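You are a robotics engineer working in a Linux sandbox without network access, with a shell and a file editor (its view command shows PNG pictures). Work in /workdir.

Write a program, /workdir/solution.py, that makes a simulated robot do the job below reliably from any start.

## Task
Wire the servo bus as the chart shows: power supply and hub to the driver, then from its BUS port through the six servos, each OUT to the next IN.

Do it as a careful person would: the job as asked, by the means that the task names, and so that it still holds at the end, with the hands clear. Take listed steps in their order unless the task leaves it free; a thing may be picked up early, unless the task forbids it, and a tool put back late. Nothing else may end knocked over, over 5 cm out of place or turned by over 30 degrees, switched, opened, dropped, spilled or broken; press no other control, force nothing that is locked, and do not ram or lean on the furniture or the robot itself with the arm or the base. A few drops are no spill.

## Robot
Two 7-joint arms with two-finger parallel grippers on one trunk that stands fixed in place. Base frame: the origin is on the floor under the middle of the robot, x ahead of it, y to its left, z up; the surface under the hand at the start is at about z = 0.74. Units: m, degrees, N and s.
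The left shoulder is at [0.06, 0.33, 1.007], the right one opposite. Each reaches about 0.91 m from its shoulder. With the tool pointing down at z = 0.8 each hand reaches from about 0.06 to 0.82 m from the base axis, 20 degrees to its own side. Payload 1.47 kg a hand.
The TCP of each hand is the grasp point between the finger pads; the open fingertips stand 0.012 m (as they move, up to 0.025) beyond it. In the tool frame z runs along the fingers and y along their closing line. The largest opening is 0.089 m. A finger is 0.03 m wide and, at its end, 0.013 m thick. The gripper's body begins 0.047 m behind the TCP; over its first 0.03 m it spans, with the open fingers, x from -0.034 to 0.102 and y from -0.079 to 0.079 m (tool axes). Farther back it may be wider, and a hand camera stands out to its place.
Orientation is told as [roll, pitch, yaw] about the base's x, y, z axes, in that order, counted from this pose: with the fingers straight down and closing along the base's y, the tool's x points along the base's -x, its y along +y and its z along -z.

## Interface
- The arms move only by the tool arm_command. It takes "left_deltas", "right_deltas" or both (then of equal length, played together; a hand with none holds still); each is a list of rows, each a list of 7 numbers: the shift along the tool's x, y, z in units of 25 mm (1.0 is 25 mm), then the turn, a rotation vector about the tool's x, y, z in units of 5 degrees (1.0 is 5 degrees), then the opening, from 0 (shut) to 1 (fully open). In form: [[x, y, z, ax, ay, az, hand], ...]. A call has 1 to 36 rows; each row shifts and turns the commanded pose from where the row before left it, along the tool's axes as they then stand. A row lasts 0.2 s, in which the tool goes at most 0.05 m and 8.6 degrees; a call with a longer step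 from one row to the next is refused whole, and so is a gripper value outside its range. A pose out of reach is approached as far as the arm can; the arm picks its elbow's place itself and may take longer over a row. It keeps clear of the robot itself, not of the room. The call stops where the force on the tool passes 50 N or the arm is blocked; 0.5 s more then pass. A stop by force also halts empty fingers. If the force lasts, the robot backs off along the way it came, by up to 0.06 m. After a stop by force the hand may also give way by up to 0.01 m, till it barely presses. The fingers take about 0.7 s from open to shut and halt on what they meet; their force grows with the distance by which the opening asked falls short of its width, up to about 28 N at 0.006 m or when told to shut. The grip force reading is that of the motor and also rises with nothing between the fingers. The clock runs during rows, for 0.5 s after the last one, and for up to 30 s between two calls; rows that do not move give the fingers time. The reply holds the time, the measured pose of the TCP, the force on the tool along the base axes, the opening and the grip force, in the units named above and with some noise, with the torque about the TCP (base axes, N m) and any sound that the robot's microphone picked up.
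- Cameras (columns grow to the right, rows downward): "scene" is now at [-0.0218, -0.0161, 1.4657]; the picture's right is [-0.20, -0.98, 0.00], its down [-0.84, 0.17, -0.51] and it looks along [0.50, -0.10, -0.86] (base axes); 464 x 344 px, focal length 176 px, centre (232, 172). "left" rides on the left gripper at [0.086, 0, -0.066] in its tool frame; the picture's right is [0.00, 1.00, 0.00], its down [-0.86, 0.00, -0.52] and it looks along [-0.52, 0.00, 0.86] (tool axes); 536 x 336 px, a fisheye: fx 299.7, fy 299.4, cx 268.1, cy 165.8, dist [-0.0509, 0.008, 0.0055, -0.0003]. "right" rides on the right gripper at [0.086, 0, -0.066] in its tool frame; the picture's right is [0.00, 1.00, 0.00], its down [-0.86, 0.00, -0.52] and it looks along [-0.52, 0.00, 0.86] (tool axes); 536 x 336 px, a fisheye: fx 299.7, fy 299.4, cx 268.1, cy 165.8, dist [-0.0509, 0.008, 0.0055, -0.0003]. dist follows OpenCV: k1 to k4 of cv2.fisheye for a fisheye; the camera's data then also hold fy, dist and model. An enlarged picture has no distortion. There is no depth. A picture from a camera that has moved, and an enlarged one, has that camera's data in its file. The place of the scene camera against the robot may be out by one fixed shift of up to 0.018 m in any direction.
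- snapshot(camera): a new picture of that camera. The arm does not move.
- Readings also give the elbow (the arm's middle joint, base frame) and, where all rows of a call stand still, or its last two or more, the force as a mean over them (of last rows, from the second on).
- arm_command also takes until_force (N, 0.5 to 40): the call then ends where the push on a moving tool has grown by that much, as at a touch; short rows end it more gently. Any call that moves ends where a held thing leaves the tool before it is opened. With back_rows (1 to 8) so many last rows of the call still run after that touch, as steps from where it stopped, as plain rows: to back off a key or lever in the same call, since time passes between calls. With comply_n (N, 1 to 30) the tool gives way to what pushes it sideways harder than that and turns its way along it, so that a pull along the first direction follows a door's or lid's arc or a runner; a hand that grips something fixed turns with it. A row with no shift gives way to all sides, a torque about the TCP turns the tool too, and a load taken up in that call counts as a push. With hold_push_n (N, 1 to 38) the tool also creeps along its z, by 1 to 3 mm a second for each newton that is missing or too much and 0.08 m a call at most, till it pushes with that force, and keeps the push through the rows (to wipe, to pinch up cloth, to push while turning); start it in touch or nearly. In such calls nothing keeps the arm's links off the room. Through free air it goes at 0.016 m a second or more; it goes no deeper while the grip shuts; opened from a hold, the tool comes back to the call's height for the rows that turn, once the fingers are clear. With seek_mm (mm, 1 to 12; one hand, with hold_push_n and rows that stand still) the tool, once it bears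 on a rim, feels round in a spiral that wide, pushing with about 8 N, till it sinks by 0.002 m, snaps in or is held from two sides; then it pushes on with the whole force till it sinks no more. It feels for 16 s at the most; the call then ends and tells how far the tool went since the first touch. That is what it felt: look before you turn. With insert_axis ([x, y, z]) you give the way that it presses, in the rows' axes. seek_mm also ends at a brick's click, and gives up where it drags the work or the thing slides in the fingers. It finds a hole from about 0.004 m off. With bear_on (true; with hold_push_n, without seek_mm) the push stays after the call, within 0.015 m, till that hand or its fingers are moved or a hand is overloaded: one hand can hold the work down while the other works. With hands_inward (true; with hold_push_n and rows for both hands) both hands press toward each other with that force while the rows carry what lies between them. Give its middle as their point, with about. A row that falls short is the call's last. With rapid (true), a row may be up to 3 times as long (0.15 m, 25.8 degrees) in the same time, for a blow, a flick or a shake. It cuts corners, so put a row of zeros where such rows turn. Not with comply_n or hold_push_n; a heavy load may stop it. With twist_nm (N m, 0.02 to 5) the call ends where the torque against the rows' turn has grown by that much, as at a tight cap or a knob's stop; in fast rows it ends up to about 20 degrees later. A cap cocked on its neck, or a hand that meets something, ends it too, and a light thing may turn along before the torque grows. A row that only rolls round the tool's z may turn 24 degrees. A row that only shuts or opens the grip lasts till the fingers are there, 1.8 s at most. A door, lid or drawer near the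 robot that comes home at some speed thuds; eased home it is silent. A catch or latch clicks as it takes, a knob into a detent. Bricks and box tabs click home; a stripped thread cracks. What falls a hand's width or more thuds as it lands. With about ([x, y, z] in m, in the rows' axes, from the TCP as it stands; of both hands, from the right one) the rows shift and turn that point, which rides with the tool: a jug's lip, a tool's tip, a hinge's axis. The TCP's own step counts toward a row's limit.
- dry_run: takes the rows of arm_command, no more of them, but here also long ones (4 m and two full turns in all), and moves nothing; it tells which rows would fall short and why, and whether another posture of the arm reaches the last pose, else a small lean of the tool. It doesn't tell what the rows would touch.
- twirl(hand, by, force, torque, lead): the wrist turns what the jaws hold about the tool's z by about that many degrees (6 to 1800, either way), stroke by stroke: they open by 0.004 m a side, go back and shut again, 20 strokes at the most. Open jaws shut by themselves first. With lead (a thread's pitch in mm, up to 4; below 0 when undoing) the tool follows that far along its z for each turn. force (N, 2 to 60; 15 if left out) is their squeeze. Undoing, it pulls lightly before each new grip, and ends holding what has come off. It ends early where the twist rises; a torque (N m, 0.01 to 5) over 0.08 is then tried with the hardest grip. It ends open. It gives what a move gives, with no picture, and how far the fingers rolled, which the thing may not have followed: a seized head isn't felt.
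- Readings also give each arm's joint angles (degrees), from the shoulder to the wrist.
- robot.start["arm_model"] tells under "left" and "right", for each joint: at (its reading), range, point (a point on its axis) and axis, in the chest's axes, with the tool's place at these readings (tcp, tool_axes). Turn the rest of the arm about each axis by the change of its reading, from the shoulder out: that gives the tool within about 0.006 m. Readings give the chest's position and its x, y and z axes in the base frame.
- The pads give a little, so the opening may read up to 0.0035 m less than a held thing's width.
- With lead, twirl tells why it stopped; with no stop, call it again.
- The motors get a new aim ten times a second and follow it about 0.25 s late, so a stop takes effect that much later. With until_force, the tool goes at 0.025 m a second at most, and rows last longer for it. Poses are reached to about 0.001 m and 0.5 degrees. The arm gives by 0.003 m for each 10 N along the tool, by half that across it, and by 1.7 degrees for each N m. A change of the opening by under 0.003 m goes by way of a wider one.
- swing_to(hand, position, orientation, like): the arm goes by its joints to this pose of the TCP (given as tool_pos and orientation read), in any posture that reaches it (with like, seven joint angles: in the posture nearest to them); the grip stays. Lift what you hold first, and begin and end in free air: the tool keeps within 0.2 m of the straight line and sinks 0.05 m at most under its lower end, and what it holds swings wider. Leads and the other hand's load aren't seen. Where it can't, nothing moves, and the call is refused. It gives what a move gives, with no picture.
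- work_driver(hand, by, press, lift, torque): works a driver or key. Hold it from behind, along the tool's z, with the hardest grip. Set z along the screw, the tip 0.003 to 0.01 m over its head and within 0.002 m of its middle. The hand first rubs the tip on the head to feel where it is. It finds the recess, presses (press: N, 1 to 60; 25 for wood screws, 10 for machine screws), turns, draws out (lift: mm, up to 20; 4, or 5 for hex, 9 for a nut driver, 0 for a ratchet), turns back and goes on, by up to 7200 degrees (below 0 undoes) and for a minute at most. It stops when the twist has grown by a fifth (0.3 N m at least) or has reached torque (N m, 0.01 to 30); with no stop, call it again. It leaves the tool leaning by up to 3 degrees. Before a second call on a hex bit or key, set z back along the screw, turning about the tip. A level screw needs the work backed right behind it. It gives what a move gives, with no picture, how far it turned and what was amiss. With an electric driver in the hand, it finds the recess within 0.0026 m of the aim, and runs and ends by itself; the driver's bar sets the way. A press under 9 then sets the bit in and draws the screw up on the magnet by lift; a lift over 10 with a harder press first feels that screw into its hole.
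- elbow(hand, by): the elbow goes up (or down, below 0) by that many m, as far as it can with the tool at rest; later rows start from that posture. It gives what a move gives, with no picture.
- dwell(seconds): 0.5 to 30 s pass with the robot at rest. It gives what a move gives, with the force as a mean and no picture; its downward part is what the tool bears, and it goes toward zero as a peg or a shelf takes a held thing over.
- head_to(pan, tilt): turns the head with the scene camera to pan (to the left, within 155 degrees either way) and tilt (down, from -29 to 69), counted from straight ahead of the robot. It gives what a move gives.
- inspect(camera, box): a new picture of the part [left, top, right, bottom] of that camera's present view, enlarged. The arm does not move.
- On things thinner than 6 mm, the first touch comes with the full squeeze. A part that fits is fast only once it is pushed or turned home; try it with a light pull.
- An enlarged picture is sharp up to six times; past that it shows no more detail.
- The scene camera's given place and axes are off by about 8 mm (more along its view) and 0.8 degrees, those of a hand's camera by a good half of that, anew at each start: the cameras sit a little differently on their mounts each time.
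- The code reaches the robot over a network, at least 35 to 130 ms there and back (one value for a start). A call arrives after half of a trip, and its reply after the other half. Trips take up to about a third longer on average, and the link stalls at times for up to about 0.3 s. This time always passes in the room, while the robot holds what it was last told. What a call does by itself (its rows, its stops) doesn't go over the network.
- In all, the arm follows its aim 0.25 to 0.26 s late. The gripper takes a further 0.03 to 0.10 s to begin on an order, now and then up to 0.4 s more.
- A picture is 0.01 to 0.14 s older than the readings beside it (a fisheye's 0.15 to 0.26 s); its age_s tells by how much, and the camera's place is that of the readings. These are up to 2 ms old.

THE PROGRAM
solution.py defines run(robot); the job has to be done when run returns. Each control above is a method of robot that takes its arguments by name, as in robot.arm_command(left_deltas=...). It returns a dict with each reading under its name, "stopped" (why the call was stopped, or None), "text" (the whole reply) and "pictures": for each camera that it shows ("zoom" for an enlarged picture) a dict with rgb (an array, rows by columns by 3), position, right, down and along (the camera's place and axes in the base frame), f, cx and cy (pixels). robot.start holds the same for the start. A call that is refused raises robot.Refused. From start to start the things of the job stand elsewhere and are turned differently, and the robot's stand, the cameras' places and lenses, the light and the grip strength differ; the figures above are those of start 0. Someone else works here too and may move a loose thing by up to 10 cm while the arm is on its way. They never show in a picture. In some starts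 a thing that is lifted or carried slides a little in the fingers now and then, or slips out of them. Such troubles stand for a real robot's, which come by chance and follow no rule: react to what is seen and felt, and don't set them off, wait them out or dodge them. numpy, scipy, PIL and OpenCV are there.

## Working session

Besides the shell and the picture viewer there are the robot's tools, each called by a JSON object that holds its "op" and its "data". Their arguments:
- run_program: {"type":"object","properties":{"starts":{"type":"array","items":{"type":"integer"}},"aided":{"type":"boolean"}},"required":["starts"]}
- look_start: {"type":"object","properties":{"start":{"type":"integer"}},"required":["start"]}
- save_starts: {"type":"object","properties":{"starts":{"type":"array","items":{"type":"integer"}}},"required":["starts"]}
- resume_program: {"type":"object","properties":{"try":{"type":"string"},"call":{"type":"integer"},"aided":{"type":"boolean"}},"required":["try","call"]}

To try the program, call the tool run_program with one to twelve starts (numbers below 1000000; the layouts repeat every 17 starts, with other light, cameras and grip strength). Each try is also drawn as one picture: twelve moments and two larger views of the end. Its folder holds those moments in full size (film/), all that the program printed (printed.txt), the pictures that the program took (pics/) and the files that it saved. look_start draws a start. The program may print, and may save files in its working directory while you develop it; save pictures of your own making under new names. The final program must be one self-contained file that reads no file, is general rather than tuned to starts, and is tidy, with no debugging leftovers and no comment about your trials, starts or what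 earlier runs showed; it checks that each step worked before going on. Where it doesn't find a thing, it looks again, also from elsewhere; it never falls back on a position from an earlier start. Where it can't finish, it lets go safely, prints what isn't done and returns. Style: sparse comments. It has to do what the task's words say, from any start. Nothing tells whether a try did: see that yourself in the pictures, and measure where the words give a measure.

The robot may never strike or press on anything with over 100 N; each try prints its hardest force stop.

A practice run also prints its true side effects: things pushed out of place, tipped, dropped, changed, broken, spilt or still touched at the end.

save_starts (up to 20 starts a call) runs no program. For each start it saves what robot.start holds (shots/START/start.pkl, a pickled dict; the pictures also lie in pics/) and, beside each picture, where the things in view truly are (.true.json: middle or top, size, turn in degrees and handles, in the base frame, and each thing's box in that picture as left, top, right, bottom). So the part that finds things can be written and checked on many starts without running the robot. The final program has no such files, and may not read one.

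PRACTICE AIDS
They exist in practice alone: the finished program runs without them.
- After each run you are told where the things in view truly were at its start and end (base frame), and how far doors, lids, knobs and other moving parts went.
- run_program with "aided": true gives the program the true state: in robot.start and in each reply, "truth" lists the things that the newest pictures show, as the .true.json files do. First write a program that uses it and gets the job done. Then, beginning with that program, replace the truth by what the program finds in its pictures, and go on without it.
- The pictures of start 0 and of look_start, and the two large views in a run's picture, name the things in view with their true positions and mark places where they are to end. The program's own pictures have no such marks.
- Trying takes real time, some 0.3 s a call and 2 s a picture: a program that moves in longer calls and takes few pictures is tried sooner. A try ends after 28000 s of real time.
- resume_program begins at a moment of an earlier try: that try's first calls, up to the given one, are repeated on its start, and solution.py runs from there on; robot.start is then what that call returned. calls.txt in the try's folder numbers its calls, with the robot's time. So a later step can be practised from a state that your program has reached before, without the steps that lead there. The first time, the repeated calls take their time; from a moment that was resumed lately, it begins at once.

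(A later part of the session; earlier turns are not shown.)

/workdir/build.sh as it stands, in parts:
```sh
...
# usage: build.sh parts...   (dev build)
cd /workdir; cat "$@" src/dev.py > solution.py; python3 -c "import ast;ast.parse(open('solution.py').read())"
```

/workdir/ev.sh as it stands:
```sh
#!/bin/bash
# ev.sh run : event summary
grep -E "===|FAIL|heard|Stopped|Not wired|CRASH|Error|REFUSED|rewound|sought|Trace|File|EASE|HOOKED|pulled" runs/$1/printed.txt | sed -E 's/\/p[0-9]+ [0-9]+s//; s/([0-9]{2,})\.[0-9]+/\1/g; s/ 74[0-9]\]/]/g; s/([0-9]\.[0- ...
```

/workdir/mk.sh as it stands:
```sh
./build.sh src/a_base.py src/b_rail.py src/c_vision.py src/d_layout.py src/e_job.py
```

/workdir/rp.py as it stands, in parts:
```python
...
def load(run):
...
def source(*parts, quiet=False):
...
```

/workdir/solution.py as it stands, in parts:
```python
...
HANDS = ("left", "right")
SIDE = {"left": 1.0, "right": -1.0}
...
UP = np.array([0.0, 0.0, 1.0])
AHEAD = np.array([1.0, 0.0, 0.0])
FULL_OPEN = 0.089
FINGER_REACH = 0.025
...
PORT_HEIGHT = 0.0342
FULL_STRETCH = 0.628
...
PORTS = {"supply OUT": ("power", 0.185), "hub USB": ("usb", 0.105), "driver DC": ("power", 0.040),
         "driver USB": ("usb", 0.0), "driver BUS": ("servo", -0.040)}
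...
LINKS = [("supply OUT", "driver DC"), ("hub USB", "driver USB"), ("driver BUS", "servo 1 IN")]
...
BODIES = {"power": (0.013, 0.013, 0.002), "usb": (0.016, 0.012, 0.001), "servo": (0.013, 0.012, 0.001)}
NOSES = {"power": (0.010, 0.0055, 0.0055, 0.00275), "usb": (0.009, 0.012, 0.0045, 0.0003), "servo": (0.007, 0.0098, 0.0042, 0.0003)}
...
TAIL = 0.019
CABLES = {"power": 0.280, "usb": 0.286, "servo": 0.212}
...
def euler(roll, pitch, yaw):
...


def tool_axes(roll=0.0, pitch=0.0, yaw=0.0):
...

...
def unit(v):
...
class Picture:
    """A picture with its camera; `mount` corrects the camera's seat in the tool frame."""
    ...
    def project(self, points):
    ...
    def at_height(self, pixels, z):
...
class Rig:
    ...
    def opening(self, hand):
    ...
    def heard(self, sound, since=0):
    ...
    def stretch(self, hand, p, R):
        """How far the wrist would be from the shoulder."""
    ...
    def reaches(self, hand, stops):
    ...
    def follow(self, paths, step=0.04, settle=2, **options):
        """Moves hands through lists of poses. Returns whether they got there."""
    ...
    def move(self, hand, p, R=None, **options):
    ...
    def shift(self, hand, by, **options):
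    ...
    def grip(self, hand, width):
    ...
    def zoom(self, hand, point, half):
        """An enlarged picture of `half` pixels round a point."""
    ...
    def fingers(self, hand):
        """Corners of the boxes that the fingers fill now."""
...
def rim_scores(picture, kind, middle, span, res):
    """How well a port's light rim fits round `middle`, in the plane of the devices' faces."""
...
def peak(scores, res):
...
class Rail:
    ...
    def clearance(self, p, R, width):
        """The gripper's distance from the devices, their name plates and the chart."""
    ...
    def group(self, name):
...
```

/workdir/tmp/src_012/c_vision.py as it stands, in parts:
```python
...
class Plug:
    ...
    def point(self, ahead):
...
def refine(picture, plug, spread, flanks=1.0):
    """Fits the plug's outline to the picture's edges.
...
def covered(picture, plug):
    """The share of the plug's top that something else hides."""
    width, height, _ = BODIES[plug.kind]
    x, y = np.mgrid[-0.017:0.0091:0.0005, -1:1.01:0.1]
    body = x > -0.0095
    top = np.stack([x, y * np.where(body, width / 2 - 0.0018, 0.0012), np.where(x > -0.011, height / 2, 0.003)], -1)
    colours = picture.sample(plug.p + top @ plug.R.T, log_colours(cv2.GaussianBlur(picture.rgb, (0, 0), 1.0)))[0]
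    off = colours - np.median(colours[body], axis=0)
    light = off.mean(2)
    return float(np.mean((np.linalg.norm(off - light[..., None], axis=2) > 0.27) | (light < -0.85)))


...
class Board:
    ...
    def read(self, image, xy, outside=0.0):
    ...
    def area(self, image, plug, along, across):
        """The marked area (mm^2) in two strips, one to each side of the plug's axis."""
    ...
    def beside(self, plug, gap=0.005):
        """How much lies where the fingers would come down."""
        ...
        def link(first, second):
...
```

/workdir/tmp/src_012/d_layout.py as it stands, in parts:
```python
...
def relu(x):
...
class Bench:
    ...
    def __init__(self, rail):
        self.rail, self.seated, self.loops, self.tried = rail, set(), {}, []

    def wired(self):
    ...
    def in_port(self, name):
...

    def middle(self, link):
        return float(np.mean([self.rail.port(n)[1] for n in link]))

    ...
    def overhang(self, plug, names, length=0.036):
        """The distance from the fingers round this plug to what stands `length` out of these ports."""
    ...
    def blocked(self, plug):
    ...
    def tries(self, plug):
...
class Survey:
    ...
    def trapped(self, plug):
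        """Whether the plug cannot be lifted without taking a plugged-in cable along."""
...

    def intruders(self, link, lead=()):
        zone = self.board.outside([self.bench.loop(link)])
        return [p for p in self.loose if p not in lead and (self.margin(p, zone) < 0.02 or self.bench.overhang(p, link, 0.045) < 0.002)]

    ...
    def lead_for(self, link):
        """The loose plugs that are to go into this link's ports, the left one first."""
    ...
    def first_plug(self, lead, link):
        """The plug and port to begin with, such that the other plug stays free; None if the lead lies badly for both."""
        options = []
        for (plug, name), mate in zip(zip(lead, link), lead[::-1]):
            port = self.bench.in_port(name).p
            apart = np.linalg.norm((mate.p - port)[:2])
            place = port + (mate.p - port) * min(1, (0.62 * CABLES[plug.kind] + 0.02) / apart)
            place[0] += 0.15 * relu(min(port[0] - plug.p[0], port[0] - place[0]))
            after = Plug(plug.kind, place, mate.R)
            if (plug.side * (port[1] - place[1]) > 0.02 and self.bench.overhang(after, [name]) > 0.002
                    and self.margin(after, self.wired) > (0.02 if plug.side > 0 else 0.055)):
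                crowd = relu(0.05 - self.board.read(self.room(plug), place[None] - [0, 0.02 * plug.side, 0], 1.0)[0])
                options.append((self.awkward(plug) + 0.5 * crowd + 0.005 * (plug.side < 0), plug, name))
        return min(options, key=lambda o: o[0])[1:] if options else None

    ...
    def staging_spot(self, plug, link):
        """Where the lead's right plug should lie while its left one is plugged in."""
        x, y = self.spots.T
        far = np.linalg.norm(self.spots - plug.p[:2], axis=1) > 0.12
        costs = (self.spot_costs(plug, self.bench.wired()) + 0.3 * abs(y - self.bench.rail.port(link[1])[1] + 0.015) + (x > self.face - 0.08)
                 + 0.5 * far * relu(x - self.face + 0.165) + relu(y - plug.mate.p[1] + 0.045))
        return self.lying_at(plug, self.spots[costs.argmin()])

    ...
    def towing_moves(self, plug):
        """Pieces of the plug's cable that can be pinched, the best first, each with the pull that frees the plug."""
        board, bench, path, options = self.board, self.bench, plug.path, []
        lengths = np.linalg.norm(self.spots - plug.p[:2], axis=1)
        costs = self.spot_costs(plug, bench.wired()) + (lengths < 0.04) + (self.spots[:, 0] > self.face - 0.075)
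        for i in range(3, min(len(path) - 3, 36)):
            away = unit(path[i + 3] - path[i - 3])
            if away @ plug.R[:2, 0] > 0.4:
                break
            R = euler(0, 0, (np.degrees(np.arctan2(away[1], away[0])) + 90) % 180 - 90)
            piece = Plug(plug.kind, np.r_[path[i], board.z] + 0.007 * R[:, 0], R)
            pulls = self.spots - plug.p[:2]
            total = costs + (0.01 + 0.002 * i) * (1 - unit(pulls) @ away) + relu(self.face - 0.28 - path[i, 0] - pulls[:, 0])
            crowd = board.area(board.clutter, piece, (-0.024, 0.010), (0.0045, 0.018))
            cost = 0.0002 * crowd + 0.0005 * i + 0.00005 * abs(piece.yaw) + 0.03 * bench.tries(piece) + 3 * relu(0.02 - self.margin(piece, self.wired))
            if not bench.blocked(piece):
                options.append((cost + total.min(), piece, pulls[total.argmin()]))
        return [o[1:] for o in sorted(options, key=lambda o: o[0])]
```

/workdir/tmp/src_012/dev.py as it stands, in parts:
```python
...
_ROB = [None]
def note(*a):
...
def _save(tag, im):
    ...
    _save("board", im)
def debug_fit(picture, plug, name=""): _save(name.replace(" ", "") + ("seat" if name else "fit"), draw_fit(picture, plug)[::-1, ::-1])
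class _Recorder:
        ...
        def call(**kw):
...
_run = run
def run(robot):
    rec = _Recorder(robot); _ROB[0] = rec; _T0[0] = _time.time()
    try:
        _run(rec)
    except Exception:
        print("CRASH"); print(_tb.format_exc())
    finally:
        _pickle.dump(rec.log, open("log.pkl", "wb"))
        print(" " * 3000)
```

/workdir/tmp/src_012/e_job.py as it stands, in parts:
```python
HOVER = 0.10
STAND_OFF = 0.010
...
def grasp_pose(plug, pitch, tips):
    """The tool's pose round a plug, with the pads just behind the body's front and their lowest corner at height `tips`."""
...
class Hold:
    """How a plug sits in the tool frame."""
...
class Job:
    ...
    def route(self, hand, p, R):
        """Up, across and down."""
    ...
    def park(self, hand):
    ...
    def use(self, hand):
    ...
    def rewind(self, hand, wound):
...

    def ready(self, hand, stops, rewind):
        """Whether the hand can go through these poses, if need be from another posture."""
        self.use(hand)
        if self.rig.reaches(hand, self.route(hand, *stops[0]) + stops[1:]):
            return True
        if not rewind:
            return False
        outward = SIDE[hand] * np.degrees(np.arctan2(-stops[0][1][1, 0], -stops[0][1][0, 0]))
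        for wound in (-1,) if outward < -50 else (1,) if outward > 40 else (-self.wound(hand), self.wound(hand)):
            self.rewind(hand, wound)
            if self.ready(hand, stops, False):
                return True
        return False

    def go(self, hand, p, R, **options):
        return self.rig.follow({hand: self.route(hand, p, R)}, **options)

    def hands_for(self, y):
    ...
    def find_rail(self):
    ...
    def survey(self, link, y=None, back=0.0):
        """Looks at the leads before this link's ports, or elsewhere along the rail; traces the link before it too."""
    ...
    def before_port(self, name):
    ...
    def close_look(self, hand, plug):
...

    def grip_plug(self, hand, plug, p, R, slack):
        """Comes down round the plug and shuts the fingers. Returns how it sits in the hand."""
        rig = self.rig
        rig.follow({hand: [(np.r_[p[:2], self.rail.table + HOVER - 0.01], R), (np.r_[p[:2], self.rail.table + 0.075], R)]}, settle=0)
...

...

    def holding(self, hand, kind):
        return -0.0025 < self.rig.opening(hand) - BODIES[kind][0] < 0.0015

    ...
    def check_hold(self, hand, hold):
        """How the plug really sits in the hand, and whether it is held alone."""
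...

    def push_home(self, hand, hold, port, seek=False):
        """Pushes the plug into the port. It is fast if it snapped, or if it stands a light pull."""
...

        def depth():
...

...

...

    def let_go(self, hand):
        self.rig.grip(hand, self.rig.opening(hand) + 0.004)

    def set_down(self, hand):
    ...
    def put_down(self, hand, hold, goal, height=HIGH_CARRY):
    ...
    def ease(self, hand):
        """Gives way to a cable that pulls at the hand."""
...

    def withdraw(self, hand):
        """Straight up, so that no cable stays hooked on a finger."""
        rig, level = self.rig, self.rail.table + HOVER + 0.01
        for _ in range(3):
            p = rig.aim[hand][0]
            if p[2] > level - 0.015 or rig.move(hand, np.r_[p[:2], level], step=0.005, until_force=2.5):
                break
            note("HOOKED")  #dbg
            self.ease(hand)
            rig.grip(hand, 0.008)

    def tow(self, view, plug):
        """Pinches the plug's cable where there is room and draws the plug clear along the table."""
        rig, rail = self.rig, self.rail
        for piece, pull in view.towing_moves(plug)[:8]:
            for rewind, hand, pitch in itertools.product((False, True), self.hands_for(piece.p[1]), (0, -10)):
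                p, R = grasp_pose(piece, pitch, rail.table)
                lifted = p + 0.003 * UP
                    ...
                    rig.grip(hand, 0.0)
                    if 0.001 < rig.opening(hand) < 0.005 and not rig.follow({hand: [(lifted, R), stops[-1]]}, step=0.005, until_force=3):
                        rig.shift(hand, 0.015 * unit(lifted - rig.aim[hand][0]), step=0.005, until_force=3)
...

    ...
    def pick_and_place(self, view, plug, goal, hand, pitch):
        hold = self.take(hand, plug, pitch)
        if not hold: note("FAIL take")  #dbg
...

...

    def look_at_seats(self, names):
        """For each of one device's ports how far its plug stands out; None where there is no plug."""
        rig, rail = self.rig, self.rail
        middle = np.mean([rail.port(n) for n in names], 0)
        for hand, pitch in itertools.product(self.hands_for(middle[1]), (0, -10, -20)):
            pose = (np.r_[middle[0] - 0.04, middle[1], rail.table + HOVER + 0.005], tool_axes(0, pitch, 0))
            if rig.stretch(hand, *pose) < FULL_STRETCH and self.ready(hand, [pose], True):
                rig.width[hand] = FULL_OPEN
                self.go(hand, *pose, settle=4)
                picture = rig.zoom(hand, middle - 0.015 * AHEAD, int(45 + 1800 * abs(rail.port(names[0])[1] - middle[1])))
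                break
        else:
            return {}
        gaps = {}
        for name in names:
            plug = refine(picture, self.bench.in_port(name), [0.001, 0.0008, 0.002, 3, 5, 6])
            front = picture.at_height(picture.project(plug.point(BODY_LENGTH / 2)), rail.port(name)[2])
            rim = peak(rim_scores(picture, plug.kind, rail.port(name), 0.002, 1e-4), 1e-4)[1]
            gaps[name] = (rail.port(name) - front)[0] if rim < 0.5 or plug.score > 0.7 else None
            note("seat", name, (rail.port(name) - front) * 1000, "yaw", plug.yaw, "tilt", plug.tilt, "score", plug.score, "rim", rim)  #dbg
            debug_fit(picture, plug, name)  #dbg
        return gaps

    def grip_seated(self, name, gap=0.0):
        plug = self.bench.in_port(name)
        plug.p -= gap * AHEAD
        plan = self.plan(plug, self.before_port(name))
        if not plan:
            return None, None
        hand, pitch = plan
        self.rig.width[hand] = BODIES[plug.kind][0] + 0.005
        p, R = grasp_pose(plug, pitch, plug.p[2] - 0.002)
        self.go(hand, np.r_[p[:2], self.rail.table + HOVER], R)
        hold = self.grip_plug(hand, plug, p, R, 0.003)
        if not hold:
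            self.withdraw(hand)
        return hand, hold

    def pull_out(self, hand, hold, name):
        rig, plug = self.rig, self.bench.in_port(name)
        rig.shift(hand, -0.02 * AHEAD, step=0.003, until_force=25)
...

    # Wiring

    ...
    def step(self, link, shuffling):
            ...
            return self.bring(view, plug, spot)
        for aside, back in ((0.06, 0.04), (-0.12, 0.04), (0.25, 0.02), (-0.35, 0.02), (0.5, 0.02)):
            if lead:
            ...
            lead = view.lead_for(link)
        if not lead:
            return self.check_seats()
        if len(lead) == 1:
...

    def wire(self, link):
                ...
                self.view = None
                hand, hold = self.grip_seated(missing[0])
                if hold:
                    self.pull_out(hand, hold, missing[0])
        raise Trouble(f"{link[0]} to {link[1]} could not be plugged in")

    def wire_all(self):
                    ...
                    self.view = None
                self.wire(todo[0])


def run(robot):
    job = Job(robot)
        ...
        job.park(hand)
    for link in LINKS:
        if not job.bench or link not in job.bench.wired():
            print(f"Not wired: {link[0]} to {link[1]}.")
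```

```bash
cd /workdir && python3 - <<'EOF'
import re
def sub(path, old, new):
    s=open(path).read(); assert s.count(old)==1,(path,old[:60],s.count(old)); open(path,"w").write(s.replace(old,new))
def between(path, a, b, new):
    s=open(path).read(); i=s.index(a); j=s.index(b,i); open(path,"w").write(s[:i]+new+s[j:])
V,L,J="src/c_vision.py","src/d_layout.py","src/e_job.py"
sub(V,'''    off = colours - np.median(colours[body], axis=0)
    light = off.mean(2)
    return float(np.mean((np.linalg.norm(off - light[..., None], axis=2) > 0.27) | (light < -0.85)))
''','''    r, g, b = np.moveaxis(colours - np.median(colours[body], axis=0), -1, 0)
    other = {"power": abs(r - b) > 0.7, "usb": (r - b > 0.9) | (r - b > 0.2) & (b < -0.6), "servo": (abs(r - b) > 0.6) | (g < -1.2)}
    return float(other[plug.kind].mean())


def plug_in_port(picture, seat):
    """The plug that sits in a port, even askew or partly out; None if there is none."""
    best = None
    for yaw, out in ((0, 0), (0, 0.004), (14, 0.002), (-14, 0.002), (28, 0.004), (-28, 0.004)):
        R = euler(0, 0, yaw)
        guess = Plug(seat.kind, seat.point(0.014) - (0.014 + out) * R[:, 0], R, port=seat.port)
        plug = refine(picture, guess, [0.001, 0.0008 + 0.3 * out, 0.002, 3, 5, 6])
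        best = plug if best is None or plug.score > best.score else best
        if best.score > 0.7:
            break
    return best if best.score > 0.52 else None
''')
sub(L,'''            if (plug.side * (port[1] - place[1]) > 0.02 and self.bench.overhang(after, [name]) > 0.002
''','''            if (abs(plug.p[1] - port[1]) < 0.25 and plug.side * (port[1] - place[1]) > 0.02 and self.bench.overhang(after, [name]) > 0.002
''')
sub(L,'''        far = np.linalg.norm(self.spots - plug.p[:2], axis=1) > 0.12
''','''        way = np.linalg.norm(self.spots - plug.p[:2], axis=1)
''')
sub(L,'''                 + 0.5 * far * relu(x - self.face + 0.165) + relu(y - plug.mate.p[1] + 0.045))''',
'''                 + 0.5 * (way > 0.12) * relu(x - self.face + 0.165) + relu(way - 0.45) + relu(y - plug.mate.p[1] + 0.045))''')
sub(L,'''            crowd = board.area(''','''            if plug.mate and plug.mate.port:
                free = CABLES[plug.kind] - 0.004 * i - 0.05
                total += 3 * relu(np.linalg.norm(path[i] + pulls - plug.mate.point(-TAIL - 0.03)[:2], axis=1) - free)
            crowd = board.area(''')
sub(L,'''    def beside_placeholder''' if False else '''    def intruders(self, link, lead=()):''','''    def landings(self, plug, board):
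        """Where along the plug the fingers may come down: beside it, or else where least lies in their way."""
        places = {d: Plug(plug.kind, plug.point(d), plug.R) for d in (-0.012, -0.022, -0.032, 0.014, 0.026)}
        free = [d for d, place in places.items() if not self.trapped(place)]
        return [0.0] + sorted(free, key=lambda d: board.beside(places[d], 0.0035) + 1000 * abs(d))[:3]

    def intruders(self, link, lead=()):''')

between(J,"    def ready(self","    def go(self",'''    def ready(self, hand, stops, rewind):
        """Whether the hand can go through these poses, if need be from another posture."""
        self.use(hand)
        outward = [SIDE[hand] * np.degrees(np.arctan2(-R[1, 0], -R[0, 0])) for _, R in stops]
        if self.wound(hand) < 0 and min(outward) > -30:
            self.rewind(hand, 1)
        for wound in (None, *(((-1,) if min(outward) < -50 else (1,) if max(outward) > 40 else (1, -1)) * rewind)):
            if wound:
                self.rewind(hand, wound)
            if self.rig.reaches(hand, self.route(hand, *stops[0]) + stops[1:]):
                return True
        return False

''')
between(J,"    def grip_plug(self","    def holding(self",'''    def come_down(self, hand, p, R, slack, landings=(0.0,)):
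        """Lowers the fingers to a pose. If they meet something, they land further back or ahead and shove it away."""
        rig, table = self.rig, self.rail.table
        rig.follow({hand: [(np.r_[p[:2], table + HOVER - 0.01], R), (np.r_[p[:2], table + 0.075], R)]}, settle=0)
        for offset in landings:
            q = p - offset * unit(R[:, 0] * [1, 1, 0])
            if offset:
                note("LAND", offset)  #dbg
                if self.rail.clearance(q, R, rig.width[hand]) < 0.002:
                    continue
                above = rig.aim[hand][0] + 0.01 * UP
                rig.follow({hand: [(above, R), (np.r_[q[:2], above[2]], R)]}, step=0.005, settle=0, until_force=4)
            rig.move(hand, q, R, step=0.005, until_force=3.5)
            if np.linalg.norm(rig.pose(hand)[0][:2] - q[:2]) < 0.005 and rig.pose(hand)[0][2] - q[2] < slack:
                if rig.state["stopped"]:
                    rig.shift(hand, 0.001 * UP)
                return not offset or rig.move(hand, np.r_[p[:2], rig.aim[hand][0][2]], R, step=0.004, until_force=4)
        return False

    def clasp(self, hand, plug):
        """Shuts the fingers on the plug. Returns how it sits in the hand."""
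        rig = self.rig
        rig.grip(hand, 0.0)
        if not self.holding(hand, plug.kind):
            rig.grip(hand, min(rig.opening(hand) + 0.006, 0.03))
            return None
        p, R = rig.pose(hand)
        level = Plug(plug.kind, plug.p - R[:, 1] * (R[:, 1] @ (plug.p - p)), euler(0, plug.tilt, rig.state[hand + "_orientation"][2]))
        return Hold(level, (p, R))

    def take(self, hand, view, plug, pitch):
        """Looks at a loose plug from close by and grips it, with no other cable between the fingers."""
        rig, rail = self.rig, self.rail
        rig.width[hand] = 0.026
        p, R = grasp_pose(plug, pitch, rail.table)
        if not self.go(hand, np.r_[p[:2], rail.table + HOVER], R, settle=3):
            return None
        plug, board = self.close_look(hand, plug)
        if plug is None or self.bench.blocked(plug) or (covered(board.picture, plug) > 0.03 and self.bench.tries(plug) < 2):
            return None
        plug.R = plug.R @ euler(0, -2.5, 0)
        gap = next((g for g in (0.005, 0.0035, 0.0025) if board.beside(plug, g) < 8), None)
        rig.width[hand], tips = BODIES[plug.kind][0] + 2 * (gap or 0.0035), 0.003 if gap else 0.0048
        p, R = grasp_pose(plug, pitch + (max(plug.tilt, -12) if plug.tilt < -6 else 0), rail.table + tips)
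        hold = self.come_down(hand, p, R, 0.0075 - tips, view.landings(plug, board)) and self.clasp(hand, plug)
        if hold and gap != 0.005:
            rig.shift(hand, 0.016 * UP, step=0.005, until_force=4)
            hold, good, _ = self.check_hold(hand, hold)
            if not good:
                self.set_down(hand)
                return None
        return hold

''')
between(J,"    def push_home(self","    def let_go(self",'''    def depth(self, hand, hold, port):
        """How far the plug still is from the bottom of the port."""
        return NOSES[hold.kind][0] - (hold.plug(self.rig.pose(hand)).tip - port)[0]

    def push_home(self, hand, hold, port, seek):
        """Pushes the plug into the port. Returns whether it snapped."""
        rig, since = self.rig, len(self.rig.sounds)
        rig.shift(hand, (self.depth(hand, hold, port) + 0.012) * AHEAD, step=0.002, until_force=15)
        note("pushed", (hold.plug(rig.pose(hand)).tip - port) * 1000, "of", NOSES[hold.kind][0] * 1000)  #dbg
        if not rig.heard("snap", since) and (seek or self.depth(hand, hold, port) < 0.004):
            rig.call("arm_command", **{hand + "_deltas": [[0.0] * 7] * 3}, hold_push_n=16, seek_mm=4,
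                     insert_axis=(rig.pose(hand)[1].T @ AHEAD).tolist())
            rig.aim[hand] = rig.pose(hand)
            note("sought", (hold.plug(rig.pose(hand)).tip - port) * 1000, rig.state["stopped"])  #dbg
        return rig.heard("snap", since)

    def stands_pull(self, hand, hold, port):
        rig, since = self.rig, len(self.rig.sounds)
        if self.depth(hand, hold, port) > 0.0015:
            return False
        rig.move(hand, rig.pose(hand)[0] - 0.006 * AHEAD, step=0.0005, until_force=5)
        note("pulled", self.depth(hand, hold, port) * 1000, rig.state["stopped"])  #dbg
        return bool(rig.state["stopped"]) and self.depth(hand, hold, port) < 0.0015 and not rig.heard("pop", since)

    def back_out(self, hand, hold, port):
        way = NOSES[hold.kind][0] - self.depth(hand, hold, port) + STAND_OFF
        self.rig.shift(hand, -way * AHEAD, step=0.003, settle=3, until_force=25)

    def insert(self, hand, hold, name):
        """Brings the plug from before its port home, aiming by the port's rim."""
        rig, rail = self.rig, self.rail
        for attempt in range(3):
            hold, good, picture = self.check_hold(hand, hold)
            if not good:
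                return False
            offset, sure = peak(rim_scores(picture, hold.kind, rail.port(name), 0.0035, 1e-4), 1e-4)
            note("rim", offset * 1000, sure)  #dbg
            port = rail.port(name) + (offset if sure > 0.45 else 0)
            p, R = hold.pose(port - 0.004 * AHEAD)
            rig.move(hand, p + 0.5 * (rig.aim[hand][0] - rig.pose(hand)[0]), R, step=0.004, settle=1, until_force=8)
            if self.push_home(hand, hold, port, seek=attempt > 0) or attempt == 2 and self.stands_pull(hand, hold, port):
                return True
            self.back_out(hand, hold, port)
            rig.move(hand, *hold.pose(port - STAND_OFF * AHEAD), step=0.005, settle=3, until_force=8)
        return False

''')
between(J,"    def withdraw(self","    def tow(self",'''    def withdraw(self, hand):
        """A little back and then straight up, so that no cable stays hooked on a finger."""
        rig, level = self.rig, self.rail.table + HOVER + 0.01
        p, R = rig.pose(hand)
        if p[2] < level - 0.015 and self.rail.clearance(p, R, rig.opening(hand)) < 0.01:
            rig.move(hand, p - 0.003 * AHEAD, step=0.003, settle=1)
        for _ in range(4):
            p = rig.aim[hand][0]
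            if p[2] > level - 0.015 or rig.move(hand, np.r_[p[:2], level], step=0.005, until_force=4):
                break
            if rig.state["stopped"]:
                note("HOOKED")  #dbg
                self.ease(hand)
                if rig.pose(hand)[0][2] > self.rail.table + PORT_HEIGHT + FINGER_REACH + 0.01:
                    rig.grip(hand, 0.008)

''')
sub(J,"if 0.001 < rig.opening(hand) < 0.005 and not","if 0.001 < rig.opening(hand) < 0.009 and not")
sub(J,"hold = self.take(hand, plug, pitch)","hold = self.take(hand, view, plug, pitch)")
between(J,"    def look_at_seats(self","    # Wiring",'''    def look_at_seats(self, names):
        """The plug that sits in each of one device's ports, None for an empty port."""
        rig, rail, found = self.rig, self.rail, {}
        middle = np.mean([rail.port(n) for n in names], 0)
        for hand, pitch in itertools.product(self.hands_for(middle[1]), (0, -10, -20)):
            pose = (np.r_[middle[0] - 0.04, middle[1], rail.table + HOVER + 0.005], tool_axes(0, pitch, 0))
            if len(found) == len(names) or rig.stretch(hand, *pose) > FULL_STRETCH or not self.ready(hand, [pose], True):
                continue
            rig.width[hand] = FULL_OPEN
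            self.go(hand, *pose, settle=4)
            picture = rig.zoom(hand, middle - 0.015 * AHEAD, int(50 + 1800 * abs(rail.port(names[0])[1] - middle[1])))
            for name in set(names) - set(found):
                plug = plug_in_port(picture, self.bench.in_port(name))
                rim = peak(rim_scores(picture, PORTS[name][0], rail.port(name), 0.002, 1e-4), 1e-4)[1]
                if plug:
                    plug.p = picture.at_height(picture.project(plug.point(0.011)), rail.port(name)[2]) - 0.011 * plug.R[:, 0]
                if plug and plug.score > 0.65 or rim > 0.5:
                    found[name] = plug if plug and plug.score > 0.65 else None
                note("seat", name, *(((self.bench.in_port(name).p - plug.p) * 1000, "yaw", plug.yaw, "tilt", plug.tilt, "score", plug.score) if plug else ()), "rim", rim)  #dbg
                debug_fit(picture, plug or self.bench.in_port(name), name)  #dbg
        return {n: found.get(n, self.bench.in_port(n)) for n in names}

    def grip_seated(self, plug):
        """Grips a plug in its port, the further back the more it sits askew."""
        place = Plug(plug.kind, plug.point(-0.018 * abs(plug.R[1, 0])), euler(0, 0, plug.yaw))
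        plan = self.plan(place, self.before_port(plug.port))
        if not plan:
            return None, None
        hand, pitch = plan
        self.rig.width[hand] = BODIES[plug.kind][0] + 0.005
        p, R = grasp_pose(place, pitch, plug.p[2] - 0.002)
        self.go(hand, np.r_[p[:2], self.rail.table + HOVER], R)
        hold = self.come_down(hand, p, R, 0.003) and self.clasp(hand, Plug(plug.kind, plug.p, place.R))
        if not hold:
            self.withdraw(hand)
        return hand, hold

    def lay_aside(self, hand, hold, name):
        plug = self.bench.in_port(name)
        self.bench.seated.discard(name)
        aside = 0.0 if any(name == link[0] for link in LINKS) else -0.03
        self.put_down(hand, hold, Plug(plug.kind, np.r_[plug.p[:2] + [-0.14, aside], self.rail.table + 0.006], plug.R))
        self.withdraw(hand)

    def reseat(self, plug):
        note("=== reseat", plug.port)  #dbg
        port = self.rail.port(plug.port)
        hand, hold = self.grip_seated(plug)
        if not hold:
            return
        out = np.clip(self.depth(hand, hold, port), 0.001, 0.006)
        self.rig.move(hand, *hold.pose(port + (NOSES[plug.kind][0] - out) * AHEAD), step=0.001, until_force=10)
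        if not (self.push_home(hand, hold, port, seek=False) or self.stands_pull(hand, hold, port)):
            self.back_out(hand, hold, port)
            if not self.insert(hand, hold, plug.port):
                return self.lay_aside(hand, hold, plug.port)
        self.let_go(hand)
        self.withdraw(hand)
        self.bench.tested.add(plug.port)

    def check_seats(self):
        """Looks at every plug that was seated; pushes loose ones home, and forgets those that are gone."""
        bench = self.bench
        if self.rig.heard("pop", self.sounds_known):
            bench.tested.clear()
        self.sounds_known = len(self.rig.sounds)
        groups = {tuple(n for n in self.rail.group(name) if n in bench.seated) for name in bench.seated}
        for names in sorted(groups, key=lambda g: -PORTS[g[0]][1]):
            for _ in range(3):
                plugs = self.look_at_seats(names)
                bench.seated -= {n for n in names if not plugs[n]}
                loose = [p for p in plugs.values() if p and not bench.home(p)]
                for plug in loose:
                    self.reseat(plug)
                names = [p.port for p in loose if p.port in bench.seated]
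                if not names:
                    break

''')
sub(J,'''                hand, hold = self.grip_seated(missing[0])
                if hold:
                    self.pull_out(hand, hold, missing[0])
''','''                hand, hold = self.grip_seated(bench.in_port(missing[0]))
                if hold:
                    self.back_out(hand, hold, self.rail.port(missing[0]))
                    self.lay_aside(hand, hold, missing[0])
''')
between(J,"        for aside, back in ((0.06","        if not lead:\n            return self.check",'''        for aside in (0.06, -0.12, 0.28, -0.36, 0.52, -0.6, 0.76):
            y = bench.middle(link) + aside
            if not lead and bench.middle(LINKS[-1]) - 0.13 < y < bench.middle(LINKS[0]) + 0.2:
                view = self.survey(link, y, 0.04)
                lead = view.lead_for(link)
''')
between(J,"def run(robot):","    for link in LINKS:\n        if not job.bench",'''    def finish(self):
        """Lets go of whatever is held and takes both hands away."""
        for hand in sorted(HANDS, key=lambda h: h != self.active) if self.rail else ():
            if self.rig.width[hand] == 0:
                self.let_go(hand)
            self.withdraw(hand)
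            self.park(hand)


def run(robot):
    job = Job(robot)
    try:
        job.find_rail()
        job.wire_all()
    except (Trouble, robot.Refused) as trouble:
        print(f"Stopped: {trouble}.")
    job.finish()
''')
s=open(J).read(); s=s.replace("                self.wire(todo[0])\n\n\n    def finish","                self.wire(todo[0])\n\n    def finish"); open(J,"w").write(s)
sub(L,'''        self.rail, self.seated, self.loops, self.tried = rail, set(), {}, []
''','''        self.rail, self.seated, self.tested, self.loops, self.tried = rail, set(), set(), {}, []
''')
sub(L,'''    def middle(self, link):''','''    def home(self, plug):
        """Whether a plug seen in its port sits straight and fully in."""
        gap = (self.in_port(plug.port).p - plug.p)[0]
        return abs(plug.yaw) < 5 and gap < (0.0035 if plug.port in self.tested else 0.002)

    def middle(self, link):''')
s=open("src/dev.py").read()
s=s.replace('''def debug_fit(picture, plug, name=""): _save(''','''_FITS = []
def debug_fit(picture, plug, name=""):
    _FITS.append((_ROB[0].n if _ROB[0] else 0, picture.position, picture.axes, plug.kind, plug.p, plug.R, plug.score, name))
    _save(''').replace('''        print(" " * 3000)''','''        _pickle.dump(_FITS, open("fits.pkl", "wb"))
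        print(" " * 3000)''')
open("src/dev.py","w").write(s)
EOF
sed -i 's/EASE|HOOKED|pulled/EASE|HOOKED|pulled|LAND/' ev.sh; ./mk.sh && python3 -m pyflakes solution.py 2>/dev/null | head; cat > t14.py <<'EOF'
from rp import *
S=source("a_base","b_rail","c_vision",quiet=True)
import off,time
def pic(pk):
    p=S.Picture(pk[0]); p.position,p.axes=pk[1],pk[2]; return p
origin=None
for l in open("runs/012_start3/printed.txt"):
    if " rail " in l: origin=np.array(l.split("[")[1].split("]")[0].split(),float)/1000
names={296:"hub USB",591:"hub USB",747:"hub USB",769:"servo 6 IN",750:"driver USB"}
for n,pk,kind,p,R,score in pickle.load(open("tmp/fits_012_start3.pkl","rb")):
    if n in names and S.PORTS[names[n]][0]==kind:
        port=origin+[0,S.PORTS[names[n]][1],0]; t=time.time()
        q=S.plug_in_port(pic(pk),S.Plug(kind,port-[0.011,0,0],np.eye(3),1,names[n]))
        print(n,q and ((q.p-port+[0.011,0,0]).round(4),round(q.yaw,1),round(q.score,2)),round(time.time()-t,1))
EOF
python3 t14.py
```

```text
296 (array([-0.0046,  0.0091, -0.0028]), -29.6, 0.85) 2.7
591 None 3.7
747 (array([ 0.001 ,  0.    , -0.0002]), 0.2, 0.91) 0.6
750 (array([-0.0009, -0.002 , -0.0007]), 7.7, 0.84) 0.6
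769 (array([-0.002 , -0.0062,  0.0011]), 20.2, 0.91) 1.3
```

```bash
cd /workdir && cp -r src tmp/src_014 && rm -f tmp/fits_011* && df -h . | tail -1
```

```text
/dev/vda        252G  2.4G   79G   3% /
```

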